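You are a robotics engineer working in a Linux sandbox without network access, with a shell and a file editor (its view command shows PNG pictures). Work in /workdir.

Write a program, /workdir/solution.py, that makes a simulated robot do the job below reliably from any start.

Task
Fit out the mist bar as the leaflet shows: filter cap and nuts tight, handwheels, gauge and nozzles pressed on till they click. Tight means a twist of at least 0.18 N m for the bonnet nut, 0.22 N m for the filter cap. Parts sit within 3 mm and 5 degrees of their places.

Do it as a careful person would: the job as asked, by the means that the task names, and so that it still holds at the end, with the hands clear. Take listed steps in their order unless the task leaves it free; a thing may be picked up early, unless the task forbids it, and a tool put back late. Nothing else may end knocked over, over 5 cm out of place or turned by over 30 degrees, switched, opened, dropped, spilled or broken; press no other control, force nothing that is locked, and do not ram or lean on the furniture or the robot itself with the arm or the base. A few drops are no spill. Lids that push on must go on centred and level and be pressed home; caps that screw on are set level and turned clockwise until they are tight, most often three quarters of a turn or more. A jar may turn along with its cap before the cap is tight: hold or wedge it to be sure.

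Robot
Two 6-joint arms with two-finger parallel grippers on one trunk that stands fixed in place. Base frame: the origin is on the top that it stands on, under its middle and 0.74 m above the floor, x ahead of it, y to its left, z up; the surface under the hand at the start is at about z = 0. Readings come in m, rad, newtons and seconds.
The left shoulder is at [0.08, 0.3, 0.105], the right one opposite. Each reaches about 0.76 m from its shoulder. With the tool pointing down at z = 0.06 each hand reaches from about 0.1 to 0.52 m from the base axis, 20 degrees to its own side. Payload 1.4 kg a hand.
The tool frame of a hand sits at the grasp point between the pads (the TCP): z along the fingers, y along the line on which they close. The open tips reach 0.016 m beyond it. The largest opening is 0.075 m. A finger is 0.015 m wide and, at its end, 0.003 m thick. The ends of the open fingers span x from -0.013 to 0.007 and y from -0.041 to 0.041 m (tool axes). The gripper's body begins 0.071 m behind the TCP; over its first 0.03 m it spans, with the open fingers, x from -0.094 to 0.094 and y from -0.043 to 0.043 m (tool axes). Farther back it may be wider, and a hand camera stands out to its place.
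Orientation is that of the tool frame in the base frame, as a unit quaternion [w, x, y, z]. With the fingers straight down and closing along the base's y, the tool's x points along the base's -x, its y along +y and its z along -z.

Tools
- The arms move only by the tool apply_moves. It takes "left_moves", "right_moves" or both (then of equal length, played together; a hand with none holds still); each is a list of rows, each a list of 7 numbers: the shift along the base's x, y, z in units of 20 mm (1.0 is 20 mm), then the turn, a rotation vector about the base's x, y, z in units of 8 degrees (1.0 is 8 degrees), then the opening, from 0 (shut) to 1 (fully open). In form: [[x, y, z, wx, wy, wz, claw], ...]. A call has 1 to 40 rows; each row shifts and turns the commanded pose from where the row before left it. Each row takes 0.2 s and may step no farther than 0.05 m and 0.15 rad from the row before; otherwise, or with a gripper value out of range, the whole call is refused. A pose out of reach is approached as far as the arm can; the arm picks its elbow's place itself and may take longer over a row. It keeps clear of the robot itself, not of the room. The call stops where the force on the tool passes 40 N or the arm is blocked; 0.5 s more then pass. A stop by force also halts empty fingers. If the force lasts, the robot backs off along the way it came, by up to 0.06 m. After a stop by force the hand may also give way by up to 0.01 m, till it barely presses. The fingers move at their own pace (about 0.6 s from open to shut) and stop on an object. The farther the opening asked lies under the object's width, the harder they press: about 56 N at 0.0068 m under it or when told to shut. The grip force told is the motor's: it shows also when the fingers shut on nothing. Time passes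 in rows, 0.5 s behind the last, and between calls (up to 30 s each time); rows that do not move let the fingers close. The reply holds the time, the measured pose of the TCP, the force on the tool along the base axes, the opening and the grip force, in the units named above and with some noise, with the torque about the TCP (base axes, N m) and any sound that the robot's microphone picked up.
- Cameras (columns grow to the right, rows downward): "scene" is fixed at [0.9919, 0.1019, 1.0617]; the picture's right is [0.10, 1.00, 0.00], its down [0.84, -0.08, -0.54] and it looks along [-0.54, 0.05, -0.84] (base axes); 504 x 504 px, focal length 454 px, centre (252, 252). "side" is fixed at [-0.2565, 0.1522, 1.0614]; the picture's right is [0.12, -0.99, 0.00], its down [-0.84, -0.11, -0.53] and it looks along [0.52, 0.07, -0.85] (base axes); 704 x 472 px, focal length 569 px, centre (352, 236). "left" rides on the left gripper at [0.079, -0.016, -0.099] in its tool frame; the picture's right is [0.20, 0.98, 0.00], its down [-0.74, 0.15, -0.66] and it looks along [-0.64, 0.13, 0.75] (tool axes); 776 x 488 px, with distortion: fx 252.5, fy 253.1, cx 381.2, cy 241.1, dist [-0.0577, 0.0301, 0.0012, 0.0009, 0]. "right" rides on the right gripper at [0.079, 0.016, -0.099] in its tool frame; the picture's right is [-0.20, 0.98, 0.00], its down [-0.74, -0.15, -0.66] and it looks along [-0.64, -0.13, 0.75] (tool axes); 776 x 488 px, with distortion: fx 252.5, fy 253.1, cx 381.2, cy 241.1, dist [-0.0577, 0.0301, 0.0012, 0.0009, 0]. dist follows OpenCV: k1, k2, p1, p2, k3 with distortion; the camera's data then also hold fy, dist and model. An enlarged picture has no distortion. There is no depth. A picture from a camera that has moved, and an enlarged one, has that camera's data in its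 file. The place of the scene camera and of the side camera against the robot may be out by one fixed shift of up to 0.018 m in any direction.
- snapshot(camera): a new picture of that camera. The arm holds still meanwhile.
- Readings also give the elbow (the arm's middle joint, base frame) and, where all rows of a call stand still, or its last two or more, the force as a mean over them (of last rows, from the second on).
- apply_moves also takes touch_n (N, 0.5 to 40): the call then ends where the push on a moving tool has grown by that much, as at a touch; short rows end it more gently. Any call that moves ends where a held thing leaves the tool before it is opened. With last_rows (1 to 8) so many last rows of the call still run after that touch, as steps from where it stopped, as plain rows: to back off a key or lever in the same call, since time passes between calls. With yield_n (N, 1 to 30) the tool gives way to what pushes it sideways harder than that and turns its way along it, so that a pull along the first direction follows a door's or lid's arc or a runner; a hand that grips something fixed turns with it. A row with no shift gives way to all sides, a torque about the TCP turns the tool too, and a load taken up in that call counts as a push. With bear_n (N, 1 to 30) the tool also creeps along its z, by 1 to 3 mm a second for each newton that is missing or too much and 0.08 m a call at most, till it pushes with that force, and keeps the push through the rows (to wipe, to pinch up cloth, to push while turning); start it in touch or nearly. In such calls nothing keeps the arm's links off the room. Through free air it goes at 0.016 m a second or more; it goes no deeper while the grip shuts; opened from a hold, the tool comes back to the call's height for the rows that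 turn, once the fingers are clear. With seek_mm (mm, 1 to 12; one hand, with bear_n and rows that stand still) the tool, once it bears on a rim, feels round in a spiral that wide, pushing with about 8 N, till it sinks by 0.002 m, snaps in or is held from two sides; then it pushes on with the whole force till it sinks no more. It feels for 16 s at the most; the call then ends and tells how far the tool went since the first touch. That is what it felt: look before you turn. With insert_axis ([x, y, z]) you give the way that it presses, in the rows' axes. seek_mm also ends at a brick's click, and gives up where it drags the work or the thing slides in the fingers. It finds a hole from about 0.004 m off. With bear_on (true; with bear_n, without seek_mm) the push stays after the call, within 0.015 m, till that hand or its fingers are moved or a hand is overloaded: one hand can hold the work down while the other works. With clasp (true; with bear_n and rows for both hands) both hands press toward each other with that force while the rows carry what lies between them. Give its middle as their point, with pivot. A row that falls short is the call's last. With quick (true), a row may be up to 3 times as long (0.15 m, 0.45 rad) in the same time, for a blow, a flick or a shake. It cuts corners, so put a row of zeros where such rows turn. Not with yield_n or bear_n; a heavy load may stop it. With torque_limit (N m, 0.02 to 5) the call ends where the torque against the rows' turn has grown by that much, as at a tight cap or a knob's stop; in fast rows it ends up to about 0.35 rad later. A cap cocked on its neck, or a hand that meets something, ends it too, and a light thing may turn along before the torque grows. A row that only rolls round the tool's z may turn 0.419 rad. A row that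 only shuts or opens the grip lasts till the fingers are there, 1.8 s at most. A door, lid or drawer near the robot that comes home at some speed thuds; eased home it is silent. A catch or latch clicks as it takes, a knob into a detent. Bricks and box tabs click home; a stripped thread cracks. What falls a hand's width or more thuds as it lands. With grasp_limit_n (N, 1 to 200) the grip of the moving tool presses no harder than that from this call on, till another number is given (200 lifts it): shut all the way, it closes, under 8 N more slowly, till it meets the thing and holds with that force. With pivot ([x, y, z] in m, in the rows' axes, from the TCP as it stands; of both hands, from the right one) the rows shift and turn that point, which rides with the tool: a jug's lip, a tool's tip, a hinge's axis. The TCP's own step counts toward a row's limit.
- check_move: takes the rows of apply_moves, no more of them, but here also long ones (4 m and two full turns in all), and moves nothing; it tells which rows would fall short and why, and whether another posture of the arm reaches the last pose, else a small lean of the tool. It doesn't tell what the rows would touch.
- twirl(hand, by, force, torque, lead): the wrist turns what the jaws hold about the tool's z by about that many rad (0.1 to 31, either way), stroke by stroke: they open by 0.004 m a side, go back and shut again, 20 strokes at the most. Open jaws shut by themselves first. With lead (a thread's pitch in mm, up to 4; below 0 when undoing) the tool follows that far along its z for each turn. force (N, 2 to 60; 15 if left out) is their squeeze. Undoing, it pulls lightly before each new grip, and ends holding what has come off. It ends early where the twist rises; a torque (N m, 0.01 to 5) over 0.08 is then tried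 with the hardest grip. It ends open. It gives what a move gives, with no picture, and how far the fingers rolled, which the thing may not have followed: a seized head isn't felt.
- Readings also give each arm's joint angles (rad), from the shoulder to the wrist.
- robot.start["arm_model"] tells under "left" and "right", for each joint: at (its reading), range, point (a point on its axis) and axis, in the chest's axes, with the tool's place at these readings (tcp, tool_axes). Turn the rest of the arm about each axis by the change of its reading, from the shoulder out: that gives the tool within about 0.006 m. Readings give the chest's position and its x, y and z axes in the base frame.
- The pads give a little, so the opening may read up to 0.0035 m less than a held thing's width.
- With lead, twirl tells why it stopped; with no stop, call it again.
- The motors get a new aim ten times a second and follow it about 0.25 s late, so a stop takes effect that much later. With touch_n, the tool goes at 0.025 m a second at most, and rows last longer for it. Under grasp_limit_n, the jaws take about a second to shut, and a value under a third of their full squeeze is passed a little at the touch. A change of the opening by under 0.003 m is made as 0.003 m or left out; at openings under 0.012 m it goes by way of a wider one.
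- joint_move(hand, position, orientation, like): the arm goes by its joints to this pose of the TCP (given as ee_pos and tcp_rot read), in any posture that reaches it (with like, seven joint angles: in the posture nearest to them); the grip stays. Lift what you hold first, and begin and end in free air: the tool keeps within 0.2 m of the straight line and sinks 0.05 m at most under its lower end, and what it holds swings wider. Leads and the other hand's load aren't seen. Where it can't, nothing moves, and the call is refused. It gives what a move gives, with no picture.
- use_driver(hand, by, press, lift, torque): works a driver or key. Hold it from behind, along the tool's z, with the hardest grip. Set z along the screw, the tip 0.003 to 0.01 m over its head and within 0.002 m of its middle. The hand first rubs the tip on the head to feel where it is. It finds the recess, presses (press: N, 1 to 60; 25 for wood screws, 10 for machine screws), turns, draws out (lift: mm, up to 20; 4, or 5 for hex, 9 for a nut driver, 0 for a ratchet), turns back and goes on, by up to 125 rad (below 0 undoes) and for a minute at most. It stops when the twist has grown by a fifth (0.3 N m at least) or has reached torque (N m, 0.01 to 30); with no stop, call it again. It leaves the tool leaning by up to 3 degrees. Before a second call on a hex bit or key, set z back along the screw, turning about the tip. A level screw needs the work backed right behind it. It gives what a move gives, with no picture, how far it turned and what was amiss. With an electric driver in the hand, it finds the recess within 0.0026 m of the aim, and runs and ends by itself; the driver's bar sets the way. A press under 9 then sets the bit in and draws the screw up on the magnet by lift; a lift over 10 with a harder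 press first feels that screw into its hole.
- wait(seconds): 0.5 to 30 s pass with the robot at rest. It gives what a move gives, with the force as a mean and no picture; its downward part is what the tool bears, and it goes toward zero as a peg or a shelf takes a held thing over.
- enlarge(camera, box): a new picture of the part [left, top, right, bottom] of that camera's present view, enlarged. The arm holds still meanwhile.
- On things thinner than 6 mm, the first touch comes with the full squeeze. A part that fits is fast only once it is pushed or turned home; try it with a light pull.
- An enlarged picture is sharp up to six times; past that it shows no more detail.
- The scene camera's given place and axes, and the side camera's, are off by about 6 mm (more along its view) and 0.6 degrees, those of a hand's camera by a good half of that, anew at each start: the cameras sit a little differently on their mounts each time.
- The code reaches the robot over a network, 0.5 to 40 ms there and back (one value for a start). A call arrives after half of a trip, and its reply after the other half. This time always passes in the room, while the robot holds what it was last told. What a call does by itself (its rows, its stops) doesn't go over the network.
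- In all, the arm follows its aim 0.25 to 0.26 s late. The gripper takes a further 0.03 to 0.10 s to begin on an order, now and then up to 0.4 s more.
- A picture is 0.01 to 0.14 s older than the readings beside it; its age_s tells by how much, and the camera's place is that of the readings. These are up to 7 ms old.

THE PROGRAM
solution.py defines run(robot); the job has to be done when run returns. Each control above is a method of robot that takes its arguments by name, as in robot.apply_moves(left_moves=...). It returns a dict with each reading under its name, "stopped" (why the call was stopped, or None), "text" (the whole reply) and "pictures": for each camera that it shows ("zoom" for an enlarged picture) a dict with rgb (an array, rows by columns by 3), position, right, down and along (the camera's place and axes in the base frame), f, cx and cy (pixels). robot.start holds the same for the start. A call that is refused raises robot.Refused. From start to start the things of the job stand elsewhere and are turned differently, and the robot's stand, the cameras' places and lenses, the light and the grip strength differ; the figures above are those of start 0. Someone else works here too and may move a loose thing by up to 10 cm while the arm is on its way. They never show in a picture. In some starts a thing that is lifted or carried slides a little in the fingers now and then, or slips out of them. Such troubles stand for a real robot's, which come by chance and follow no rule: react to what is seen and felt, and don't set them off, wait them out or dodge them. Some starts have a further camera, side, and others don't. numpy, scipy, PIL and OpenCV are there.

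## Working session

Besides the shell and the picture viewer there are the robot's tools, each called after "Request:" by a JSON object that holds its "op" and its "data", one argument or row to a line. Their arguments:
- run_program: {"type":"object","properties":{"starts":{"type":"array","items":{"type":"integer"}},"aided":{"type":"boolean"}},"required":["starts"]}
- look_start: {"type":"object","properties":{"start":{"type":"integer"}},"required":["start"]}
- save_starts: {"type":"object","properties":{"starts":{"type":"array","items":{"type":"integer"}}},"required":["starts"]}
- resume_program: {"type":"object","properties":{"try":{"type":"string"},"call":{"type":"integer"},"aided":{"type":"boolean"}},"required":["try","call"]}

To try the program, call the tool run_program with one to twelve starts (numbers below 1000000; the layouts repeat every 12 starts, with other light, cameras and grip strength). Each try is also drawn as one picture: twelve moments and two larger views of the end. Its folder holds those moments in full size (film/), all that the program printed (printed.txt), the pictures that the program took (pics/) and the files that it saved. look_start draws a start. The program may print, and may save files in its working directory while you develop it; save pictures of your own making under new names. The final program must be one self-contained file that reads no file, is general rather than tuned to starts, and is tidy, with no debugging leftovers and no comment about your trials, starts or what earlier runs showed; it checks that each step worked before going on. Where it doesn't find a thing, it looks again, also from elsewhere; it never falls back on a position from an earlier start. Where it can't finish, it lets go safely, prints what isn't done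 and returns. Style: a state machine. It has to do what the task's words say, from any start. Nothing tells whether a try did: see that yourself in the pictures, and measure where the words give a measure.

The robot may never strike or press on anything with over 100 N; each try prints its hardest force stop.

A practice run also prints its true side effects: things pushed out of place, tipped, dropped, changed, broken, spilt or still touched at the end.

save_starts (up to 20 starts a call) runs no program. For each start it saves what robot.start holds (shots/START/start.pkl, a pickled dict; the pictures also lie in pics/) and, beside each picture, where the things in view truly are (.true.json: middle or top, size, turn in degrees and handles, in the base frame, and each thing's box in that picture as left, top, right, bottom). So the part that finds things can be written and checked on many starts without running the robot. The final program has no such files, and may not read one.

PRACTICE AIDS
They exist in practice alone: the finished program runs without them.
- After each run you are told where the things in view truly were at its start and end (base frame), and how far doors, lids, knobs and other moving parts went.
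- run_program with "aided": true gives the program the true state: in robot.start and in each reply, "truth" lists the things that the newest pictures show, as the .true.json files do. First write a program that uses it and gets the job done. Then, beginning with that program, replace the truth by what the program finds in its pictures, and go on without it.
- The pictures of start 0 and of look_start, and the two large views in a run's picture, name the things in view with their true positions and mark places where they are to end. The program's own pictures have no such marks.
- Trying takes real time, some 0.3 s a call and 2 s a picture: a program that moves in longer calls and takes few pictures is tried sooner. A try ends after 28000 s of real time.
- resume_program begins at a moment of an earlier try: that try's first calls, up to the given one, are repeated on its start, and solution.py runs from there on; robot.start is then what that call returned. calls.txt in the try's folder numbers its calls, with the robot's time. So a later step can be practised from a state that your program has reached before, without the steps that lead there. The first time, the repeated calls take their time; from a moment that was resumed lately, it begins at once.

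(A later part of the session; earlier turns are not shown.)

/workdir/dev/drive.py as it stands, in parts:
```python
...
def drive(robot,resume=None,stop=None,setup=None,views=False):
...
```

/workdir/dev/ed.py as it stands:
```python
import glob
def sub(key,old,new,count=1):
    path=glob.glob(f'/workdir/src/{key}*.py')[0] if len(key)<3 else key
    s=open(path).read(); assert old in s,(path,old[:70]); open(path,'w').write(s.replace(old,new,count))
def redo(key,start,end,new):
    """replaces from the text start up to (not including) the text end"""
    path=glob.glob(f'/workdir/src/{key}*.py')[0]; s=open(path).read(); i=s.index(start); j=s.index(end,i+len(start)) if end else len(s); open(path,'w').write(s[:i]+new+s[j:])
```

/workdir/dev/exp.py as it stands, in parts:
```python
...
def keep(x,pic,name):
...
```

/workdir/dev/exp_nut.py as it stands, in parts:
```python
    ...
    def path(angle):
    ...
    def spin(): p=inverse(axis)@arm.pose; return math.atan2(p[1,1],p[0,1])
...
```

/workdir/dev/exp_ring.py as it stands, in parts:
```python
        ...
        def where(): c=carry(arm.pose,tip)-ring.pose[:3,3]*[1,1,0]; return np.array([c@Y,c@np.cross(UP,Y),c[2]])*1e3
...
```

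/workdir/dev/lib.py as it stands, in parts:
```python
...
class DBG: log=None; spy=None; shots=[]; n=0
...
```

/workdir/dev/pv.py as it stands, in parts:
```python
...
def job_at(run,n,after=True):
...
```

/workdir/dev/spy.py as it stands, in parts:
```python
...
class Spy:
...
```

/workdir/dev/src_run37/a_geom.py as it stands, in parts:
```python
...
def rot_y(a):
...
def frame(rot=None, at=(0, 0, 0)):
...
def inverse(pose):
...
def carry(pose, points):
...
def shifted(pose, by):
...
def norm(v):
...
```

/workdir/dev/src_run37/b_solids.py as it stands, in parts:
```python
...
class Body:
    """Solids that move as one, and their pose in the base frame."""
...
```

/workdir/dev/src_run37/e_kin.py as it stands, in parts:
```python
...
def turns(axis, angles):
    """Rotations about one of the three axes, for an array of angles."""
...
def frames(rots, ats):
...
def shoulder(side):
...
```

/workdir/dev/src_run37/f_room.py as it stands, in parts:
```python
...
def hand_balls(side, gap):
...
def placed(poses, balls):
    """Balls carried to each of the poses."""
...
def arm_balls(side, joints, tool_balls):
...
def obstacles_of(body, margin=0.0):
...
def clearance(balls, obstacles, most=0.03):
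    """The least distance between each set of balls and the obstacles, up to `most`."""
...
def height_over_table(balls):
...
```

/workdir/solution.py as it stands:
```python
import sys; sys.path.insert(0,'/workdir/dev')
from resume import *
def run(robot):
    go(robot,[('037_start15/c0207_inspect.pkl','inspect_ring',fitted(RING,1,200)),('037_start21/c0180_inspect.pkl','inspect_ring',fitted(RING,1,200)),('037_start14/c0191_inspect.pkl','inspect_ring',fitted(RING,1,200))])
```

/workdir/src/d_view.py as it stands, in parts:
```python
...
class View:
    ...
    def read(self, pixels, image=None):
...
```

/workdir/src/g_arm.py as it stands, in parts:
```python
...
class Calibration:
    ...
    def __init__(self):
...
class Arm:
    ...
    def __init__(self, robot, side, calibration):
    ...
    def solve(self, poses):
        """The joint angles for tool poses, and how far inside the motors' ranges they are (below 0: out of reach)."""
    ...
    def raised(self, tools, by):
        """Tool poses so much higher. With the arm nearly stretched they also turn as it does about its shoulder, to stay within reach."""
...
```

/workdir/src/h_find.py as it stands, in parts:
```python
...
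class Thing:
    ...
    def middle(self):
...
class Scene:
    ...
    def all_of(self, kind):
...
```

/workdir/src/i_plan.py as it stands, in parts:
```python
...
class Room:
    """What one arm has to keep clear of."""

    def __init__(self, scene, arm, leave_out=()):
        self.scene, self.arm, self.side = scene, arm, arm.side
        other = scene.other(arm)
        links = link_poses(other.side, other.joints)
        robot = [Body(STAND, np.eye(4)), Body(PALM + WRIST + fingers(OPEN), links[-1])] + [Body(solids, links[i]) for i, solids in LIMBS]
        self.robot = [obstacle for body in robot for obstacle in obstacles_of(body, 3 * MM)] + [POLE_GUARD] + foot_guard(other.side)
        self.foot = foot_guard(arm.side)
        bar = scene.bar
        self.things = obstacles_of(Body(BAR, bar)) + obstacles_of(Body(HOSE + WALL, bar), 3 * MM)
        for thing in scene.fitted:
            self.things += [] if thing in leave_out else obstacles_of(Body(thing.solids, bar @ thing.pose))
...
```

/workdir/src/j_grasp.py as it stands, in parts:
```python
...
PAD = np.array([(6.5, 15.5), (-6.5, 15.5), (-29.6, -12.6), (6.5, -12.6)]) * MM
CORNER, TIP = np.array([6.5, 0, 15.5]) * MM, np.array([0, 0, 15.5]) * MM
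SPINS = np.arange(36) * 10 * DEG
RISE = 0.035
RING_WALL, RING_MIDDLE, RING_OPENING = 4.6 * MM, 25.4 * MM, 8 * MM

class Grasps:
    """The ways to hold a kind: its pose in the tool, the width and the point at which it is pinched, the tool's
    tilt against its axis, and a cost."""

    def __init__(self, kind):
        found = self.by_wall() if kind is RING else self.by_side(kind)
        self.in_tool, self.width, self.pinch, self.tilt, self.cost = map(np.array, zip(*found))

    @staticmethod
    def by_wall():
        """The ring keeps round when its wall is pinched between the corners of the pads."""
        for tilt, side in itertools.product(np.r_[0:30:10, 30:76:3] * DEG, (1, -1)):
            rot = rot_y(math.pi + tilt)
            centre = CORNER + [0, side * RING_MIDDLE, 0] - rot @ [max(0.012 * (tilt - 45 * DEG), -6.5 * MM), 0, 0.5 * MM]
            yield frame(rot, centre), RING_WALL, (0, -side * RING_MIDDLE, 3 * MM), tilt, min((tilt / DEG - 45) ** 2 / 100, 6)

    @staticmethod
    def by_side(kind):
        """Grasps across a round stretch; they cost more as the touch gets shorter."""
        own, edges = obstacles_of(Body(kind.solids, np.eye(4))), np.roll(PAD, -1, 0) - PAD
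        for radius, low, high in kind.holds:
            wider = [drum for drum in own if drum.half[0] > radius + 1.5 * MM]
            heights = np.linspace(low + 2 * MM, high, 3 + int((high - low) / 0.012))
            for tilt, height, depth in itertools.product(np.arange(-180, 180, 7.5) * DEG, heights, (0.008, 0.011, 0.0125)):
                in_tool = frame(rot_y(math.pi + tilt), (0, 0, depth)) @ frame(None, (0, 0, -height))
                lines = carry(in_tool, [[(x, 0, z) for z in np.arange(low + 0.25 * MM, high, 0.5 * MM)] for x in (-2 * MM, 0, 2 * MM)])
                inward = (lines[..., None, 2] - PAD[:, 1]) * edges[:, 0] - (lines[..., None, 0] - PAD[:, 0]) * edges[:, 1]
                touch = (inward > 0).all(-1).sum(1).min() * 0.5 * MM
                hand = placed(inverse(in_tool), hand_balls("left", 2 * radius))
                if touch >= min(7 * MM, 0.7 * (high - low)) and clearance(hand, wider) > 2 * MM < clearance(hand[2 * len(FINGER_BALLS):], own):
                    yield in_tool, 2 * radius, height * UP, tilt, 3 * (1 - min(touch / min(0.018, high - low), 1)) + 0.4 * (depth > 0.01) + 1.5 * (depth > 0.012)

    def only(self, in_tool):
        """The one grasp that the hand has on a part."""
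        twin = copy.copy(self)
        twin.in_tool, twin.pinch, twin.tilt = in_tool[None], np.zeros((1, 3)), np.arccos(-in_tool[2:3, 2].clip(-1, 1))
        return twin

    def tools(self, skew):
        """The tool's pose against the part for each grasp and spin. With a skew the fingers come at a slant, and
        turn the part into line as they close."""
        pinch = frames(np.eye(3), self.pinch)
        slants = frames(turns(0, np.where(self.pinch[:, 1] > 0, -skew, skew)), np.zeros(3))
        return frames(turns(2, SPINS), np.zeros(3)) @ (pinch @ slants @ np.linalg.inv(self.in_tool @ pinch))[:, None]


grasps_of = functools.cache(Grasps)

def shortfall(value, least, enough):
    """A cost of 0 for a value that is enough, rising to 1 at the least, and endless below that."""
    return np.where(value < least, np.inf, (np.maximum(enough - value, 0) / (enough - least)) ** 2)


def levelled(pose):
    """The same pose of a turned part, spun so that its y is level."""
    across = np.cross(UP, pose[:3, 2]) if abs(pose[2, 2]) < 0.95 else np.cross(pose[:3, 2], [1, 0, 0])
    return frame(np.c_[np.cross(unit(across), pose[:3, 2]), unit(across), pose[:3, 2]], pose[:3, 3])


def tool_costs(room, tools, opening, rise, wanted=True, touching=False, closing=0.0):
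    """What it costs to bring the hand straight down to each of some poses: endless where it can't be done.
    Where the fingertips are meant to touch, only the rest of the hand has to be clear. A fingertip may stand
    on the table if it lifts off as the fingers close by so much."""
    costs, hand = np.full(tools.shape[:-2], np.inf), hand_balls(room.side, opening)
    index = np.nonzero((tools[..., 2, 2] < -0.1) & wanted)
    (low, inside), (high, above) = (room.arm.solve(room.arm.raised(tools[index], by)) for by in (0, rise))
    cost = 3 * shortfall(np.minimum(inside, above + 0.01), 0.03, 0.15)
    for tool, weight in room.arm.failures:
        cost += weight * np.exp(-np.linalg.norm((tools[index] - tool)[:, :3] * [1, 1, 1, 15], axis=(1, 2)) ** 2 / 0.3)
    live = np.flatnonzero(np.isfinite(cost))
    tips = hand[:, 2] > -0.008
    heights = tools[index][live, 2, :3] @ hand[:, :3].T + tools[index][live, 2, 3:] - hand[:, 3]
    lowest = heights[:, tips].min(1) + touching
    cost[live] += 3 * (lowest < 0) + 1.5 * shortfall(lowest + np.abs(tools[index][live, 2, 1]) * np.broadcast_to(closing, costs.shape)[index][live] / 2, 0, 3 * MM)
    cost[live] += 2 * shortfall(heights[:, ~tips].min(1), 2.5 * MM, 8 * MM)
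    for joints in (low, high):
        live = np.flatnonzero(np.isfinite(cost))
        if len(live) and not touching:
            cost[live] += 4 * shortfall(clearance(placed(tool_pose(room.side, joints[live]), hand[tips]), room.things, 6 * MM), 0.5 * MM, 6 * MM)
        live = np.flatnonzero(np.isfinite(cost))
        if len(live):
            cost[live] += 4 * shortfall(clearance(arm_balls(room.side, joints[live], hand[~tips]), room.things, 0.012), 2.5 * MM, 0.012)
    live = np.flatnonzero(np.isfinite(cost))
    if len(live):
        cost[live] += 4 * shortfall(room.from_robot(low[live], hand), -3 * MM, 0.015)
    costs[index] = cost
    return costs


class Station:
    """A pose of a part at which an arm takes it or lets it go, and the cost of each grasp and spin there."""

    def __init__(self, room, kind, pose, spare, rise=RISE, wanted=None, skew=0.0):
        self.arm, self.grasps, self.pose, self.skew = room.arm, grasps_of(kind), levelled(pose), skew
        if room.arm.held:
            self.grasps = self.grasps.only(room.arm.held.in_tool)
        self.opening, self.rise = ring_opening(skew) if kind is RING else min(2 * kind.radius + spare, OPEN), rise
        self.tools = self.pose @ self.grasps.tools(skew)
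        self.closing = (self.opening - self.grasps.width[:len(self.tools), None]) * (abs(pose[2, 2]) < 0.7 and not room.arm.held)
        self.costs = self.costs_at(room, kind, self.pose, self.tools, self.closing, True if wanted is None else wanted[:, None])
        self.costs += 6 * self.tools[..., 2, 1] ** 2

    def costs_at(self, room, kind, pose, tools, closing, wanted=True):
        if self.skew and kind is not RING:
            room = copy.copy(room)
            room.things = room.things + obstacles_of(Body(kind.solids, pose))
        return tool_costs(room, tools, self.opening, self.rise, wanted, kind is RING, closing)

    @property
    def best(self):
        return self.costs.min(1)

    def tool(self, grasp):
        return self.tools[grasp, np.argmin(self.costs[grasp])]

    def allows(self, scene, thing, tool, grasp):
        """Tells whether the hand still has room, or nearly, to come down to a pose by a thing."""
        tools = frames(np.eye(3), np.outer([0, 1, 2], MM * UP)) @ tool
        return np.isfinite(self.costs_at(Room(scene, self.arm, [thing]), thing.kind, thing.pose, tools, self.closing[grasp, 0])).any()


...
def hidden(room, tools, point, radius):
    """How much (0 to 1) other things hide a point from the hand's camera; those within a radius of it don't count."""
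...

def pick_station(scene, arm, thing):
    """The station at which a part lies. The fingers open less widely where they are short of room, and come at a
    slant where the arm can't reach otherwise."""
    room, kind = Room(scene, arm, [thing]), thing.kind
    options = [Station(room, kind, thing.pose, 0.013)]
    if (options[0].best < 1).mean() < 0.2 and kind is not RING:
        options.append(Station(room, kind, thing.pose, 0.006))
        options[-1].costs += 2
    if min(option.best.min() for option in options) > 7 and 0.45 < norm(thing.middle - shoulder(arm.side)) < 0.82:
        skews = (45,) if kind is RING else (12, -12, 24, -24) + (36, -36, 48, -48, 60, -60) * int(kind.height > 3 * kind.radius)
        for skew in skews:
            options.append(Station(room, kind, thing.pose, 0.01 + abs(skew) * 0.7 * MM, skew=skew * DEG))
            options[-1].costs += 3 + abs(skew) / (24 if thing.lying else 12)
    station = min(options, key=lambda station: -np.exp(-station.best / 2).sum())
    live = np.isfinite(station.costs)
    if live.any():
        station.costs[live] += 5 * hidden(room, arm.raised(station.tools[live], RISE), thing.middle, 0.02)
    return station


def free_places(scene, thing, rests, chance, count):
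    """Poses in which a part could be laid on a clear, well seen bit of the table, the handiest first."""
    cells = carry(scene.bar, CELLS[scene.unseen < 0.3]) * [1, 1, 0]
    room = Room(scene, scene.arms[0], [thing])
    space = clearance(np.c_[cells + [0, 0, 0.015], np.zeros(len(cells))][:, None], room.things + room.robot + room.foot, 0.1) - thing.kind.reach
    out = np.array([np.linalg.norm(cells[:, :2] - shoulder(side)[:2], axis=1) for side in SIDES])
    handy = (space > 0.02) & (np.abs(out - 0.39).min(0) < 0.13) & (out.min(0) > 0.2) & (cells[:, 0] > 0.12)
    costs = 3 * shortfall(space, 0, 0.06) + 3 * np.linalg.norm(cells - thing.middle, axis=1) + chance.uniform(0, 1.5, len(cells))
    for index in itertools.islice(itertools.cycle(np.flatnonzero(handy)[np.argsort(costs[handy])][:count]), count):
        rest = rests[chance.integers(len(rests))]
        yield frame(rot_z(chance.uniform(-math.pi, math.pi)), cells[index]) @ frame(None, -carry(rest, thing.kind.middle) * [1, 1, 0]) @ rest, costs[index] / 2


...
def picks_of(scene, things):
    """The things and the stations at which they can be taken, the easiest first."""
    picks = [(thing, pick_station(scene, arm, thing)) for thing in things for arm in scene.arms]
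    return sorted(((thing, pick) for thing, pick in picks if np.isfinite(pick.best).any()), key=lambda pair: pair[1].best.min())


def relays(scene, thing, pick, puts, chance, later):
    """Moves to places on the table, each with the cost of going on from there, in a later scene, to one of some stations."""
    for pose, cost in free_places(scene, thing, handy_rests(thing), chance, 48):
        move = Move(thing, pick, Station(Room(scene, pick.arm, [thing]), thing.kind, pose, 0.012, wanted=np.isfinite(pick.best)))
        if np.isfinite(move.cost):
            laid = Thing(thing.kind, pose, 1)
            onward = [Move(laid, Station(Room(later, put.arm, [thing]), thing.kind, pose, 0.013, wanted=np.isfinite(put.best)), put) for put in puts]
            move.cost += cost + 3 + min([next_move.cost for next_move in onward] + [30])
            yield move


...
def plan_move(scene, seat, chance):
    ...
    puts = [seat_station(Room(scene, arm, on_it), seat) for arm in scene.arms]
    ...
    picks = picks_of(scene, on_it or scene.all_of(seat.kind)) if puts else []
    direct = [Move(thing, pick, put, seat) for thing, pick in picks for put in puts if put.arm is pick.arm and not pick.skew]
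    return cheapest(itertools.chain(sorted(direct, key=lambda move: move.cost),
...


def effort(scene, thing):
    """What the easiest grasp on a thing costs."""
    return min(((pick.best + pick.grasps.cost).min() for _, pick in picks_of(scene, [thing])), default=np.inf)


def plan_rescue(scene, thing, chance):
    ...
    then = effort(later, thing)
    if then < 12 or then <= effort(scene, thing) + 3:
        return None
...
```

```bash
cd /workdir/dev; cat > t95.py <<'E'
"""dense random search for tight picks"""
from pv import *
def sample(kind,rng,n):
    own,edges=obstacles_of(Body(kind.solids,np.eye(4))),np.roll(PAD,-1,0)-PAD; out=[]
    for radius,low,high in kind.holds:
        wider=[d for d in own if d.half[0]>radius+1.5*MM]
        tilt,height,depth=rng.uniform(-math.pi,math.pi,n),rng.uniform(low+2*MM,high,n),rng.uniform(.008,.0125,n)
        in_tool=frames(turns(1,math.pi+tilt),np.outer(depth,UP))@frames(np.eye(3),-np.outer(height,UP))
        pts=np.array([[(x,0,z,1) for z in np.arange(low+.25*MM,high,.5*MM)] for x in (-2*MM,0,2*MM)])
        lines=np.einsum('nij,abj->nabi',in_tool,pts)
        inward=(lines[...,None,2]-PAD[:,1])*edges[:,0]-(lines[...,None,0]-PAD[:,0])*edges[:,1]
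        touch=(inward>0).all(-1).sum(2).min(1)*.5*MM
        hand=placed(np.linalg.inv(in_tool),hand_balls('left',2*radius))
        ok=(touch>=min(7*MM,.7*(high-low)))&(clearance(hand,wider)>2*MM)&(clearance(hand[:,2*len(FINGER_BALLS):],own)>2*MM)
        cost=3*(1-np.minimum(touch/min(.018,high-low),1))+np.interp(depth,(.008,.011,.0125),(0,.4,1.9))
        out+=[(in_tool[i],2*radius,height[i]*UP,tilt[i],cost[i]) for i in np.flatnonzero(ok)]
    g=copy.copy(grasps_of(kind)); g.in_tool,g.width,g.pinch,g.tilt,g.cost=map(np.array,zip(*out)); return g
import lib
for run,n,idx,after in [('17',282,0,1),('17',905,0,1),('17',1039,0,1),('20',1036,0,1),('20',1036,1,1),('22',308,0,1),('22',308,1,1)]:
    job=job_at('037_start'+run,n); sc=job.scene; t=sc.all_of(job.seat.kind)[idx]; kind=t.kind
    if abs(t.middle[2]-t.level)<4*MM: t.pose=shifted(t.pose,(t.level-t.middle[2])*UP)
    arm=min(sc.arms,key=lambda a:norm(t.middle-shoulder(a.side))); arm.failures=[]; room=Room(sc,arm,[t]); rng=np.random.default_rng(0)
    P=pick_station(sc,arm,t); print(run,n,kind.name,(t.middle*1e3).round(),'now %.1f'%(P.best+P.grasps.cost).min(),'skew',round(P.skew/DEG)); res=[]; t0=time.time()
    G=Station.__init__.__globals__; keep=G['grasps_of'],G['SPINS']
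    for k in range(60):
        g=sample(kind,rng,700); G['grasps_of']=lambda kind:g; G['SPINS']=keep[1]+rng.uniform(0,10*DEG); skew=rng.uniform(-60,60)*(k%4>0)
        S=Station(room,kind,t.pose,.01+abs(skew)*.7*MM if skew else .006,skew=skew*DEG); c=S.best+g.cost+(3+abs(skew)/(24 if t.lying else 12) if skew else 2); i=np.argmin(c)
        G['grasps_of'],G['SPINS']=keep
        if np.isfinite(c[i]): res.append((round(c[i],1),k,round(skew),round(g.tilt[i]/DEG),round(g.pinch[i,2]*1e3)))
    print('   ',round(time.time()-t0),'s',len(res),sorted(res)[:4])
E
python t95.py 2>&1 | sed 's/np.float64//g'
```

```text
17 282 cartridge [ 827. -267.   29.] now inf skew 0
    4 s 0 []
17 905 orange nozzle [ 750. -291.    9.] now 14.2 skew 24
    4 s 10 [((7.4), 1, -12, -40, 65), ((8.0), 57, -13, -40, 65), ((9.0), 33, -7, -41, 66), ((9.3), 7, -9, -40, 63)]
17 1039 blue nozzle [ 573. -192.    9.] now 10.7 skew 0
    4 s 31 [((9.2), 32, 0, -61, 43), ((9.6), 0, 0, -62, 38), ((10.1), 4, 0, -60, 36), ((10.4), 19, 29, -76, 39)]
20 1036 orange nozzle [ 484. -741.    9.] now 16.4 skew 60
    4 s 17 [((7.6), 56, 0, 63, 71), ((8.0), 4, 0, 68, 68), ((8.1), 0, 0, 57, 68), ((8.6), 16, 0, 61, 69)]
20 1036 orange nozzle [ 576. -726.    9.] now 15.9 skew 48
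    4 s 3 [((11.9), 50, 28, 140, 65), ((12.7), 14, 37, 133, 45), ((16.6), 43, 44, 142, 49)]
22 308 cartridge [ 790. -176.   12.] now inf skew 0
    4 s 0 []
22 308 cartridge [ 715. -185.   12.] now 12.6 skew -36
    4 s 15 [((9.1), 40, 0, 125, 6), ((10.0), 8, 0, 124, 9), ((10.6), 37, -1, 122, 6), ((10.7), 44, 0, 125, 9)]
```

```bash
cd /workdir/dev; cp -r ../src src_ctx12; cat > e10.py <<'E'
from ed import *
redo('j','class Grasps:','    def only(self','''class Grasps:
    """Ways to hold a kind: its pose in the tool, the width and the point at which it is pinched, the tool's tilt against
    its axis, and a cost. Each is made from a tilt, a height on the part, a depth in the fingers and a spin."""

    def __init__(self, kind, ways=None):
        found = self.by_wall() if kind is RING else self.by_side(kind, self.usual(kind) if ways is None else ways)
        self.in_tool, self.width, self.pinch, self.ways, self.cost = map(np.array, zip(*found))
        self.tilt = self.ways[:, 0]

    @staticmethod
    def by_wall():
        """The ring keeps round when its wall is pinched between the corners of the pads."""
        for tilt, side in itertools.product(np.r_[0:30:10, 30:76:3] * DEG, (1, -1)):
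            rot = rot_y(math.pi + tilt)
            centre = CORNER + [0, side * RING_MIDDLE, 0] - rot @ [max(0.012 * (tilt - 45 * DEG), -6.5 * MM), 0, 0.5 * MM]
            yield frame(rot, centre), RING_WALL, (0, -side * RING_MIDDLE, 3 * MM), (tilt, 0, 0, 0), min((tilt / DEG - 45) ** 2 / 100, 6)

    @staticmethod
    def usual(kind):
        heights = np.concatenate([np.linspace(low + 2 * MM, high, 3 + int((high - low) / 0.012)) for _, low, high in kind.holds])
        return np.array(list(itertools.product(np.arange(-180, 180, 7.5) * DEG, heights, (0.008, 0.011, DEEPEST), [0])))

    @staticmethod
    def by_side(kind, ways):
        """Grasps across a round stretch; they cost more as the touch gets shorter and nearer to the fingertips."""
        own, edges = obstacles_of(Body(kind.solids, np.eye(4))), np.roll(PAD, -1, 0) - PAD
        for radius, low, high in kind.holds:
            wider = [drum for drum in own if drum.half[0] > radius + 1.5 * MM]
            lines = np.array([[(x, 0, z) for z in np.arange(low + 0.25 * MM, high, 0.5 * MM)] for x in (-2 * MM, 0, 2 * MM)])
            hand = hand_balls("left", 2 * radius)
            for way in ways[(ways[:, 1] > low) & (ways[:, 1] <= high) & (ways[:, 2] <= DEEPEST)]:
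                tilt, height, depth, _ = way
                in_tool = frame(rot_y(math.pi + tilt), (0, 0, depth)) @ frame(None, (0, 0, -height))
                x, _, z = carry(in_tool, lines).T[..., None]
                touch = ((z - PAD[:, 1]) * edges[:, 0] > (x - PAD[:, 0]) * edges[:, 1]).all(-1).sum(0).min() * 0.5 * MM
                balls = placed(inverse(in_tool), hand)
                if touch >= min(7 * MM, 0.7 * (high - low)) and clearance(balls, wider) > 2 * MM < clearance(balls[2 * len(FINGER_BALLS):], own):
                    cost = 3 * (1 - min(touch / min(0.018, high - low), 1)) + np.interp(depth, (0.008, 0.011, DEEPEST), (0, 0.4, 1.9))
                    yield in_tool, 2 * radius, height * UP, way, cost

''')
sub('j','RISE = 0.035','RISE, DEEPEST = 0.035, 0.0125')
sub('j','''        twin.in_tool, twin.pinch, twin.tilt = in_tool[None], np.zeros((1, 3)), np.arccos(-in_tool[2:3, 2].clip(-1, 1))
''','''        twin.in_tool, twin.pinch, twin.ways = in_tool[None], np.zeros((1, 3)), np.zeros((1, 4))
        twin.tilt = np.arccos(-in_tool[2:3, 2].clip(-1, 1))
''')
sub('j','return frames(turns(2, SPINS), np.zeros(3)) @ (pinch','return frames(turns(2, SPINS + self.ways[:, 3:]), np.zeros(3)) @ (pinch')
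redo('j','def shortfall(','def levelled','''def shortfall(value, least, enough, slack=0.0):
    """A cost of 0 for a value that is enough, rising to 1 at the least, and endless more than some slack beyond that."""
    share = np.maximum(enough - value, 0) / (enough - least)
    return np.where(share > 1 + slack, np.inf, share ** 2)


''')
s=open('/workdir/src/j_grasp.py').read(); i=s.index('def tool_costs'); j=s.index('class Station'); b=s[i:j]
b=b.replace('shortfall(','short(').replace("    index = np.nonzero(","    short = functools.partial(shortfall, slack=room.slack)\n    index = np.nonzero(")
open('/workdir/src/j_grasp.py','w').write(s[:i]+b+s[j:])
sub('i','''    """What one arm has to keep clear of."""

    def __init__(self, scene, arm, leave_out=()):
        self.scene, self.arm, self.side = scene, arm, arm.side
''','''    """What one arm has to keep clear of, and by what share it may cut into the usual margins."""

    def __init__(self, scene, arm, leave_out=(), slack=0.0):
        self.scene, self.arm, self.side, self.slack = scene, arm, arm.side, slack
''')
sub('j','''wanted=None, skew=0.0):
        self.arm, self.grasps, self.pose, self.skew = room.arm, grasps_of(kind), levelled(pose), skew
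''','''wanted=None, skew=0.0, grasps=None):
        self.arm, self.grasps, self.pose, self.skew = room.arm, grasps or grasps_of(kind), levelled(pose), skew
''')
sub('j','self.costs_at(Room(scene, self.arm, [thing]), thing.kind','self.costs_at(Room(scene, self.arm, [thing], 0.3), thing.kind')
redo('j','def pick_station(','def free_places','''def pick_option(room, thing, slant=None, grasps=None):
    """A station at which a part lies: the usual one, or one where the fingers open less widely or come at a slant."""
    kind, skew = thing.kind, slant or 0.0
    station = Station(room, kind, thing.pose, 0.013 if slant is None else 0.01 + 0.04 * abs(skew) if skew else 0.006, skew=skew, grasps=grasps)
    station.costs += 0 if slant is None else 3 + abs(skew) / ((24 if thing.lying else 12) * DEG) if skew else 2
    live = np.isfinite(station.costs)
    if live.any():
        station.costs[live] += 5 * hidden(room, room.arm.raised(station.tools[live], RISE), thing.middle, 0.02)
    return station


def refined(room, thing, station):
    """A station that is bred from another, which may be short of room, by varying its best grasp ever more finely."""
    chance, loose = np.random.default_rng(0), Room(room.scene, room.arm, [thing], 2.0)
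    for spread in np.geomspace(1.5, 0.2, 16):
        way = station.grasps.ways[np.argmin(station.best + station.grasps.cost)]
        ways = np.r_[[way], way + spread * chance.normal(0, [5 * DEG, 3 * MM, 1.5 * MM, 4 * DEG], (50, 4))]
        slant = np.clip(station.skew + spread * chance.normal(0, 5 * DEG), -60 * DEG, 60 * DEG) if station.skew else 0.0
        station = min(station, pick_option(loose, thing, slant, Grasps(thing.kind, ways)), key=lambda option: option.least)
    return pick_option(Room(room.scene, room.arm, [thing], 0.2), thing, station.skew, station.grasps)


def pick_station(scene, arm, thing):
    """The station at which a part is taken best. The harder it is to get at, the more ways are tried."""
    room, kind = Room(scene, arm, [thing]), thing.kind
    options = [pick_option(room, thing)]
    if (options[0].best < 1).mean() < 0.2 and kind is not RING:
        options.append(pick_option(room, thing, 0.0))
    best = min(options, key=lambda station: -np.exp(-station.best / 2).sum())
    if best.least < 7 or norm(thing.middle - shoulder(arm.side)) > 0.82:
        return best
    if kind is RING:
        return min(best, pick_option(room, thing, 45 * DEG), key=lambda station: station.least)
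    loose, slants = Room(scene, arm, [thing], 2.0), np.arange(12, 61 if kind.height > 3 * kind.radius else 25, 12) * DEG
    for group in ([0.0], slants, -slants):
        start = min((pick_option(loose, thing, slant) for slant in group), key=lambda station: station.least)
        if start.least < 2 * best.least:
            best = min(best, refined(room, thing, start), key=lambda station: station.least)
    return best


''')
sub('j','''    def tool(self, grasp):''','''    @property
    def least(self):
        return (self.best + self.grasps.cost).min()

    def tool(self, grasp):''')
sub('j','0.012, wanted=np.isfinite(pick.best)))','0.012, wanted=np.isfinite(pick.best), grasps=pick.grasps))')
sub('j','if put.arm is pick.arm and not pick.skew]','if put.arm is pick.arm and put.grasps is pick.grasps]')
sub('j',"key=lambda pair: pair[1].best.min())","key=lambda pair: pair[1].least)")
sub('j',"min(((pick.best + pick.grasps.cost).min() for _, pick","min((pick.least for _, pick")
E
python e10.py; cat > t95.py <<'E'
"""tight picks"""
from pv import *
for run,n,idx in [('17',282,0),('17',905,0),('17',1039,0),('20',1036,0),('20',1036,1),('22',308,0),('22',308,1)]:
    job=job_at('037_start'+run,n); sc=job.scene; t=sc.all_of(job.seat.kind)[idx]; kind=t.kind
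    if abs(t.middle[2]-t.level)<4*MM: t.pose=shifted(t.pose,(t.level-t.middle[2])*UP)
    arm=min(sc.arms,key=lambda a:norm(t.middle-shoulder(a.side))); arm.failures=[]; t0=time.time()
    P=pick_station(sc,arm,t); g=np.argmin(P.best+P.grasps.cost); print(run,n,kind.name,(t.middle*1e3).round(),'now %.1f'%P.least,'skew',round(P.skew/DEG),(P.grasps.ways[g]*[1/DEG,1e3,1e3,1/DEG]).round(1),np.isfinite(P.best).sum(),round(time.time()-t0,1),'s')
E
python t95.py
```

```text
17 282 cartridge [ 827. -267.   29.] now inf skew 0 [-97.5  57.   11.    0. ] 0 0.7 s
17 905 orange nozzle [ 750. -291.    9.] now 7.0 skew -11 [-39.9  63.1  11.    8.2] 33 2.0 s
17 1039 blue nozzle [ 573. -192.    9.] now 6.2 skew 29 [-70.9  34.6  11.    4.3] 24 3.5 s
20 1036 orange nozzle [ 484. -741.    9.] now 7.2 skew 0 [66.8 72.  11.2 -4.7] 23 0.7 s
20 1036 orange nozzle [ 576. -726.    9.] now 7.9 skew 41 [134.5  42.3  11.   -2.7] 42 1.2 s
22 308 cartridge [ 790. -176.   12.] now inf skew 0 [-97.5  57.   11.    0. ] 0 0.6 s
22 308 cartridge [ 715. -185.   12.] now 7.9 skew 0 [124.1   4.7  11.9  -1.2] 41 2.1 s
```

```bash
cd /workdir/dev; cat > t96.py <<'E'
from pv import *
job=job_at('037_start17',282); sc=job.scene; t=sc.all_of(job.seat.kind)[0]; kind=t.kind
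t.pose=shifted(t.pose,(t.level-t.middle[2])*UP); arm=sc.arms[1]; arm.failures=[]
def who(b):
    out=[]
    for name,obs in [('bar',obstacles_of(Body(BAR,sc.bar)))]+[(o.kind.name,obstacles_of(o)) for o in sc.loose if o is not t]:
        c=float(clearance(b,obs,.05))
        if c<.015: out.append('%s %.1f'%(name,c*1e3))
    return out
def show(P):
    g=np.argmin(P.best+P.grasps.cost); T=P.tool(g); q,ins=arm.solve(T); hand=hand_balls('right',P.opening); tips=hand[:,2]>-.008; b=arm_balls('right',q,hand[~tips])
    print('%.1f'%P.least,round(P.skew/DEG),(P.grasps.ways[g]*[1/DEG,1e3,1e3,1/DEG]).round(1),'in %.2f'%ins,'table %.1f'%(height_over_table(b[:(~tips).sum()])*1e3),who(b),'own %.1f'%(clearance(placed(T,hand),obstacles_of(t))*1e3),q.round(2))
for drop in (0,1):
  if drop: sc.loose=[o for o in sc.loose if o is t or o.kind in FIXTURES]
  room=Room(sc,arm,[t]); loose=Room(sc,arm,[t],2.)
  for s in (36,48,60,-48,-60):
    P=pick_option(loose,t,s*DEG); show(P)
    if np.isfinite(P.least):
        R=refined(room,t,P); show(pick_option(loose,t,R.skew,R.grasps))
E
python t96.py
```

```text
34.0 36 [75.  50.5 12.5  0. ] in -0.05 table 2.6 ['leaflet -0.1', 'orange nozzle 14.7'] own 7.7 [-0.03  1.45  0.36 -0.02 -0.18  0.6 ]
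24.6 43 [79.3 55.8 12.2 -4.9] in 0.04 table 5.6 ['leaflet 2.5', 'orange nozzle 12.3'] own 6.6 [-0.05  1.43  0.45 -0.17 -0.27  0.71]
29.0 48 [75.  50.5 12.5  0. ] in -0.01 table 8.7 ['leaflet 1.4', 'orange nozzle 4.6'] own 7.0 [-0.05  1.46  0.4  -0.1  -0.25  0.81]
24.3 46 [79.8 55.8 12.4 -4. ] in 0.03 table 7.8 ['leaflet 3.5', 'orange nozzle 9.6'] own 5.8 [-0.06  1.45  0.43 -0.18 -0.29  0.77]
35.6 60 [60.  50.5 12.5  0. ] in -0.01 table 4.5 ['leaflet -0.4', 'orange nozzle -3.8'] own 4.1 [-0.04  1.44  0.4  -0.01 -0.15  1.07]
27.0 56 [72.2 54.4 12.3 15.9] in 0.01 table 5.4 ['leaflet 3.9', 'orange nozzle 0.3'] own 5.5 [-0.06  1.45  0.42 -0.12 -0.24  0.96]
59.9 -48 [60.  50.5 12.5  0. ] in -0.19 table 12.3 ['big rack -7.5', 'leaflet -5.0'] own 7.1 [ 0.03  1.46  0.24  0.22 -0.24 -1.  ]
24.8 -60 [58.2 55.5 11.  -6.4] in 0.09 table 10.8 ['big rack -0.0', 'leaflet 2.9', 'orange nozzle -0.9'] own 3.6 [-0.    1.37  0.5   0.   -0.43 -1.24]
30.6 -60 [-30.   50.5  11.    0. ] in 0.01 table 2.4 ['leaflet 4.4', 'orange nozzle -1.9'] own 4.9 [ 0.05  1.38  0.45  0.2  -0.21 -1.96]
25.6 -60 [-29.2  53.5  11.6 -11.7] in 0.03 table 6.4 ['leaflet 4.5', 'orange nozzle 1.3'] own 5.4 [ 0.05  1.38  0.43  0.22 -0.2  -1.94]
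34.0 36 [75.  50.5 12.5  0. ] in -0.05 table 2.6 ['leaflet -0.1'] own 7.7 [-0.03  1.45  0.36 -0.02 -0.18  0.6 ]
24.6 43 [79.3 55.8 12.2 -4.9] in 0.04 table 5.6 ['leaflet 2.5'] own 6.6 [-0.05  1.43  0.45 -0.17 -0.27  0.71]
29.0 48 [75.  50.5 12.5  0. ] in -0.01 table 8.7 ['leaflet 1.4'] own 7.0 [-0.05  1.46  0.4  -0.1  -0.25  0.81]
24.3 46 [79.8 55.8 12.4 -4. ] in 0.03 table 7.8 ['leaflet 3.5'] own 5.8 [-0.06  1.45  0.43 -0.18 -0.29  0.77]
31.8 60 [-30.   50.5  12.5   0. ] in 0.06 table 3.2 ['big rack 9.0', 'leaflet -0.4'] own 6.2 [0.02 1.37 0.47 0.18 0.11 1.91]
21.7 55 [-38.9  54.7  10.6   1.2] in 0.01 table 1.8 ['big rack 9.3', 'leaflet 11.9'] own 5.3 [0.01 1.4  0.42 0.22 0.08 2.02]
59.9 -48 [60.  50.5 12.5  0. ] in -0.19 table 12.3 ['big rack -7.5', 'leaflet -5.0'] own 7.1 [ 0.03  1.46  0.24  0.22 -0.24 -1.  ]
24.8 -60 [55.4 53.4 11.8 -2.6] in 0.05 table 9.8 ['big rack 1.7', 'leaflet 4.8'] own 3.9 [-0.01  1.39  0.46  0.05 -0.45 -1.27]
27.5 -60 [-30.   50.5  11.    0. ] in 0.01 table 2.4 ['leaflet 4.4'] own 4.9 [ 0.05  1.38  0.45  0.2  -0.21 -1.96]
24.8 -60 [-28.6  53.4  11.8   2.1] in -0.02 table 7.0 ['leaflet 7.8'] own 5.6 [ 0.03  1.4   0.39  0.26 -0.28 -1.99]
```

```bash
cd /workdir/dev; cat > e10.py <<'E'
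from ed import *
sub('j','[thing], 0.2), thing, station.skew','[thing], 0.4), thing, station.skew')
sub('j','[thing], 0.3), thing.kind','[thing], 0.55), thing.kind')
E
python e10.py; python t95.py; (python t24.py 0 1 2 3 4 5 > /tmp/a.txt 2>&1 &  python t24.py 6 7 8 9 10 11 > /tmp/b.txt 2>&1; wait); cat /tmp/a.txt /tmp/b.txt
```

```text
17 282 cartridge [ 827. -267.   29.] now 24.3 skew 46 [79.8 55.8 12.4 -4. ] 4 0.7 s
17 905 orange nozzle [ 750. -291.    9.] now 7.0 skew -11 [-39.9  63.1  11.    8.2] 51 2.0 s
17 1039 blue nozzle [ 573. -192.    9.] now 6.2 skew 29 [-70.9  34.6  11.    4.3] 24 3.4 s
20 1036 orange nozzle [ 484. -741.    9.] now 7.2 skew 0 [66.8 72.  11.2 -4.7] 27 0.7 s
20 1036 orange nozzle [ 576. -726.    9.] now 7.9 skew 41 [134.5  42.3  11.   -2.7] 44 1.2 s
22 308 cartridge [ 790. -176.   12.] now inf skew 0 [-97.5  57.   11.    0. ] 0 0.6 s
22 308 cartridge [ 715. -185.   12.] now 7.9 skew 0 [124.1   4.7  11.9  -1.2] 41 2.0 s
0 55  ring l54:8 | gauge l60:5S | ozzle l-60:4S | ozzle l-68:5S | ozzle r98:15L l52:9 | ozzle r68:5S
1 29 ozzle l-60:4S | ozzle l52:9 | ozzle r112:12L l52:8 | ozzle r-60:8S
2 34  ring l39~45:15 | ozzle r-60:6S | ozzle l-68:4S | ozzle r-52:5S | ozzle r-52:5S
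3 24 ozzle r68:6S | ozzle r68:4S | ozzle r68:7S | ozzle r-37~-45:9S
4 22 ozzle r-68:6S | ozzle r-45:7S | ozzle r105:13L r52:8 | ozzle r-68:7S
5 49 ridge r63:7S | ridge r76~43:21L | ozzle r52:8 | ozzle r-41~26:15S | ozzle r-82:18L r52:8 | ozzle r-62:24L r52:8
6 25 ozzle r52:9 | ozzle r68:4S | ozzle r-82:19L r52:8 | ozzle r-52:9S
7 41  ring l60:13 | r cap l54:7S | ozzle l-68:4S | ozzle r98:13L r52:8 | ozzle r-60:5S | ozzle r68:5S
8 27 gauge l38:7 | ozzle r-60:5S | ozzle r-38:9S | ozzle r134~39:24L r68:4S | ozzle r98:12L r52:8
9 45  ring l39~45:12 | ozzle r128:14L r52:8 | ozzle l-45:11 | ozzle r68:4S | ozzle r105:13L l52:8
10 35 ridge r60:8 | ozzle r52:8 | ozzle r112:13L r52:9 | ozzle r112:13L r52:9 | ozzle r-68:10S
11 50 ridge r67~14:11S | ozzle r90:12L r52:9 | ozzle r-98:13L r52:9 | ozzle r128:14L r52:9 | ozzle r98:13L r52:9
```

```bash
cd /workdir/dev; sed -i 's/if e>5:/if e>3.5:/' t94.py; python t94.py 037 12 17 21 16 > /tmp/a.txt 2>&1 & cd /workdir/dev; cat drive.py resume.py | cut -c1-200; cat ../src/k_survey.py; wait; cat /tmp/a.txt
```

```text
"""Practice driver: checkpoints and logs around the state machine."""
import lib,ckpt,time,traceback,os,glob
from lib import *
from spy import Spy,keep_view
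def drive(robot,resume=None,stop=None,setup=None,views=False):
    R=Spy(robot); DBG.spy=R; DBG.log=open('log.txt','w'); t0=time.time(); store=[]; crashes=0
    if resume:
        job,name,R.n=ckpt.load(resume,R)
        for a in job.scene.arms:
            if a.side+'_ee_pos' in robot.start: a.take(robot.start)
    else: job,name=Job(R),'look_round'
    if views:
        look=lib.Scene.look
        def look2(s,arm,points=None,*a,**k):
            v=look(s,arm,points,*a,**k); keep_view(v,'full' if points is None else 'zoom',store,s); store[-1]['n']=R.n; return v
        lib.Scene.look=look2
    if setup: name=setup(job) or name
    state=getattr(job,name)
    try:
        while state:
            name=state.__name__; ckpt.save((job,name,R.n),f'c{R.n:04d}_{name}.pkl'); note('>',name)
            if stop and stop(job,name): break
            try: state=state()
            except robot.Refused as e:
                note('REFUSED',str(e)[:300],traceback.format_exc()[-700:]); state=job.choose if job.may('refusal',4) else None
            except (KeyError,AttributeError,TypeError,ValueError,IndexError,NameError,AssertionError,ZeroDivisionError,np.linalg.LinAlgError):
                note('CRASH',traceback.format_exc()); print('CRASH',traceback.format_exc()[-300:]); crashes+=1
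                state=job.choose if crashes<4 else None
    except Exception:
        note(traceback.format_exc()); print(traceback.format_exc()[-600:])
    finally:
        note('real',round(time.time()-t0),'robot',round(R.spent),'cpu',round(time.process_time()))
        pickle.dump(dict(views=store,log=R.log,start=robot.start,state=job.scene.calibration.state),open('log.pkl','wb'))
"""go(robot,[(checkpoint, first state or None, stop)...]): picks the checkpoint whose readings match robot.start"""
from drive import *
def go(robot,cases):
    def gap(c):
        job=ckpt.load('/workdir/runs/'+c[0],None)[0]
        return min(norm(np.subtract(a.reply[a.side+'_ee_pos'],robot.start[a.side+'_ee_pos'])) if a.side+'_ee_pos' in robot.start else 9 for a in job.scene.arms) if 0 else sum(norm(np.subtract(a.reply[
    path,first,stop=min(cases,key=gap) if 'left_ee_pos' in robot.start else cases[0]
    print(path); drive(robot,resume='/workdir/runs/'+path,setup=first if callable(first) else lambda job:first,stop=stop)
def fitted(kind,n=1,limit=400):
    t=[]
    def stop(job,name):
        if DBG.spy.t: t.append(DBG.spy.t)
        return sum(x.kind is kind for x in job.scene.fitted)>=n or t and t[-1]-t[0]>limit
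    return stop


# ---------------------------------------------------------------- looking round

MARKS = np.array([(x, y, 40) for x, y in VALVES_AT + [FILTER_AT, GAUGE_AT] + [at for at, _ in NOZZLES_AT]]) * MM


class Survey:
    """Looks round: finds the bar, calibrates the arms on it and finds the loose things."""

    def __init__(self, scene):
        self.scene, self.chance = scene, np.random.default_rng(1)

    def find_bar(self):
        scene = self.scene
        for swing in (0, 0.5, -0.5, 1.0, -1.0):
            for arm in scene.arms:
                arm.follow((PARKED + [swing, 0, 0, 0, 0, 0], FAST), rest=3)
            if scene.spot_bar([scene.look(arm) for arm in scene.arms]):
                return True
        return False

    def bar_outlooks(self, room, count, near):
        """Postures that show the bar, from near or from wherever, and differ from one another as much as can be."""
        marks, joints = carry(self.scene.bar, MARKS), room.outlooks(self.chance, 2500)
        views = [room.camera_view(q) for q in joints]
        worth = np.array([(past_fingers(view, marks) * sight_of(view, marks) ** (1 if near else 0.15)).sum() for view in views])
        joints = joints[np.argsort(-worth)[:max(count, min((8 if near else 60) * count, (worth > 0.6 * worth.max()).sum()))]]
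        chosen = [joints[0]]
        while len(chosen) < min(count, len(joints)):
            apart = np.linalg.norm((joints[:, None] - chosen) * [1, 1, 1, 1.5, 1.5, 0.7], axis=-1).min(1)
            chosen.append(joints[np.argmax(apart)])
        ordered = [chosen.pop(0)]
        while chosen:
            ordered.append(chosen.pop(np.argmin([norm(q - ordered[-1]) for q in chosen])))
        return ordered

    def look_at_bar(self, arm):
        """A picture of the bar, enlarged if that is far."""
        return self.scene.look(arm, carry(self.scene.bar, MARKS), 0.06)

    def calibrate(self):
        """Learns each arm's errors from its fingers and from views of the bar."""
        scene, finger_views, bar_views = self.scene, [], []
        arms = sorted(scene.arms, key=lambda arm: norm(shoulder(arm.side) - scene.bar[:3, 3]))
        for arm in arms:
            for joints in self.bar_outlooks(Room(scene, arm), 7, arm is arms[0]):
                if Room(scene, arm).travel(joints, rest=4):
                    bar_views.append(self.look_at_bar(arm))
                    if sum(view.arm is arm for view in finger_views) < 3:
                        finger_views.append(scene.look(arm, carry(arm.pose, [(0, -0.04, 0.01), (0, 0.04, 0.01), (0, 0, -0.04)]), 0.015))
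                        scene.see_fingers(finger_views[-1])
                    scene.see_bar(bar_views[-1])
            Room(scene, arm).travel(PARKED)
        scene.calibration.loosen()
        for view in finger_views:
            scene.see_fingers(view)
        sound = [view.arm for view in bar_views if scene.see_bar(view)]
        note('bar views', [arm.side[0] for arm in sound], 'of', len(bar_views))  #D
        for groups in ((FIXTURES,), (FIXTURES, PARTS)):
            for view in bar_views:
                scene.see_bar(view)
                scene.notice(view, groups)
        return sound.count(arms[0]) >= 3

    def complete(self):
        """Tells whether all things are known, with those that are fitted."""
        scene = self.scene
        known = [thing.kind for thing in scene.loose if thing.sightings] + [thing.kind for thing in scene.fitted]
        return all(known.count(kind) >= kind.count for kind in FIXTURES + PARTS)

    def wanted(self):
        """The places of the table, and how much each is still worth a look."""
        cells = carry(self.scene.bar, CELLS)
        out = np.min([np.linalg.norm(cells - shoulder(side), axis=1) for side in SIDES], 0)
        return cells, self.scene.unseen * (out < 0.86)

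    def glance(self, arm):
        """Takes in what a hand sees from where it is: the whole picture, then enlarged what that shows poorly."""
        scene = self.scene
        first = wide = scene.look(arm)
        marks = carry(scene.bar, MARKS)
        if past_fingers(wide, marks).mean() > 0.5 and norm(marks.mean(0) - wide.pose[:3, 3]) > 0.45:
            first = self.look_at_bar(arm)
        scene.see_bar(first)
        wide.pose, wide.waver = first.pose, first.waver
        scene.notice(wide)
        cells, _ = self.wanted()
        pixels = wide.project(cells)[0] / [wide.width, wide.height]
        for _ in range(3):
            worth = self.wanted()[1] * wide.open_cells * (sight_of(wide, cells, 2.6) - sight_of(wide, cells))
            index = np.flatnonzero(worth > 0.02)
            gains = (np.abs(pixels[index, None] - pixels[index]).max(-1) < 0.16) @ worth[index]
            if not len(index) or gains.max() < 10:
                break
            view = scene.look(arm, cells[index[np.argmax(gains)]], closest=2.6)
            view.pose, view.waver = first.pose, first.waver
            scene.notice(view)

    def look_further(self, places=None):
        """Looks at some places, or else at what hasn't been seen well. Tells whether there was a way to do so."""
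        scene, options = self.scene, []
        cells, worth = self.wanted() if places is None else (places, np.ones(len(places)))
        for arm in scene.arms:
            room = Room(scene, arm)
            for joints in room.outlooks(self.chance) if not arm.held else ():
                view = room.camera_view(joints)
                options.append(((past_fingers(view, cells) * sight_of(view, cells)) @ worth / (4 + np.abs(joints - arm.joints).max()), arm, joints))
        for _, arm, joints in sorted(options, key=lambda option: -option[0])[:12]:
            if Room(scene, arm).travel(joints, rest=3):
                self.glance(arm)
                for place in () if places is None else places:
                    view = scene.look(arm, place, 0.1)
                    scene.see_bar(view)
                    scene.notice(view)
                return True
        return False
12 nozzle[180. 106.   9.] b2 later 8 now 8
17 nozzle[143. 121.   9.] b3 later 7 now 5 | nozzle[438. -57.   9.] b3 later 7 now 7 | nozzle[339. 178.   9.] b4 later 8 now 8 | tridge[375. 249.  29.] b4 later 21 now 21
21 g ring[-268.  199.   31.] b4 later 10 now 10 | nozzle[191. 108.   9.] b2 later 8 now 8
16 nozzle[100. -52.   9.] b2 later 6 now 6
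```

```bash
cd /workdir/dev; cat > e10.py <<'E'
from ed import *
sub('j','if then < 12 or then <= effort(scene, thing) + 3:','if then < 6 or then <= effort(scene, thing) + 1.2:')
E
python e10.py; cat > /workdir/dev/batch_stub.py <<'E'
import sys; sys.path.insert(0,'/workdir/dev')
from drive import *
def run(robot): drive(robot,stop=lambda job,name: DBG.spy.t>4000)
E
cp batch_stub.py ../solution.py; cd ..; python -c "import solution"
rm -rf dev/src_run41; cp -r src dev/src_run41; df -h . | tail -1; du -sh runs
```

```text
/dev/vda        252G   77G  5.0G  94% /
75G	runs
```

```bash
cd /workdir/runs; for p in $(ls | cut -d_ -f1 | sort -u); do echo -n "$p:$(du -scm ${p}_* | tail -1 | cut -f1) "; done; echo; du -sm 037_start17/* | sort -n | tail -4; du -scm 037_start17/c*.pkl | tail -1; du -scm 037_start17/s*.jpg | tail -1; ls -la 037_start17/c0282*; cat ../dev/ckpt.py ../dev/spy.py | cut -c1-220
```

```text
002:7 003:14 004:8 005:61 006:6 007:19 008:183 009:78 010:6 011:6 012:41 013:79 014:227 015:166 016:6 017:178 018:795 019:10 020:11 021:9 022:12 023:14 024:27 025:12 026:11 027:11 028:12 029:9 030:11 031:11 032:12 033:458 034:1692 035:1379 036:6897 037:63892 038:40 039:8 040:9 
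10	037_start17/c0160_choose.pkl
10	037_start17/c0160_give_up.pkl
10	037_start17/c0160_retake.pkl
166	037_start17/pics
2630	total
15	total
-rw-r--r-- 1 agent agent 5896948 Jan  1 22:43 037_start17/c0282_accept.pkl
-rw-r--r-- 1 agent agent 5896946 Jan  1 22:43 037_start17/c0282_choose.pkl
-rw-r--r-- 1 agent agent 2002185 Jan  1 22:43 037_start17/c0282_search.pkl
"""Pickles job state, keeping the identity of module constants."""
import pickle,lib,numpy as np
def table():
    t={}
    for k in lib.FIXTURES+lib.PARTS: t['k'+k.name]=k; t['s'+k.name]=k.solids
    for i,st in enumerate(lib.STEPS):
        for j,s in enumerate(st): t[f'seat{i}{j}']=s
    return t
def save(obj,path):
    ids={id(v):k for k,v in table().items()}
    class P(pickle.Pickler):
        def persistent_id(s,o):
            if id(o) in ids: return ids[id(o)]
            if type(o).__name__=='Spy' or getattr(o,'__name__','')=='Fake': return 'robot'
            if isinstance(o,lib.View) or (callable(o) and type(o).__name__=='function' and '<locals>' in o.__qualname__): return 'none'
            if isinstance(o,np.ndarray) and o.dtype==np.uint8 and o.ndim==3: return 'img%d,%d'%o.shape[:2]
            if isinstance(o,lib.Grasps) and len(o.in_tool)>1: return 'g'+[k.name for k in lib.PARTS if lib.grasps_of(k) is o][0]
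    P(open(path,'wb')).dump(obj)
def load(path,robot=None):
    t=table()
    class U(pickle.Unpickler):
        def persistent_load(s,k):
            if k=='robot': return robot
            if k=='none': return None
            if k.startswith('img'): return np.zeros((*map(int,k[3:].split(',')),3),np.uint8)
            if k[0]=='g': return lib.grasps_of(t['k'+k[1:]])
            return t[k]
    return U(open(path,'rb')).load()
"""Practice-only instrumentation."""
import pickle,time,cv2,numpy as np
class Spy:
    def __init__(s,robot): s.robot=robot; s.start=robot.start; s.Refused=robot.Refused; s.log=[]; s.n=0; s.t=0; s.spent=0; s.last=robot.start
    def __getattr__(s,name):
        def call(**k):
            t=time.time(); r=getattr(s.robot,name)(**k); s.spent+=time.time()-t; s.n+=1; s.t=r.get('time_s',s.t); s.last=r; s.truth=r.get('truth',getattr(s,'truth',None))
            s.log.append(dict(n=s.n,name=name,args=k,r={a:b for a,b in r.items() if a not in('pictures',)}))
            return r
        return call
def keep_view(view,tag,store,scene):
    p={k:v for k,v in view.picture.items() if k!='rgb'}
    store.append(dict(tag=tag,pic=p,png=cv2.imencode('.png',view.picture['rgb'])[1],pose=view.pose.copy(),side=view.arm.side,zoom=view.zoom,reading=view.reading,gap=view.gap,other=view.other_joints,state=scene.calibratio
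```

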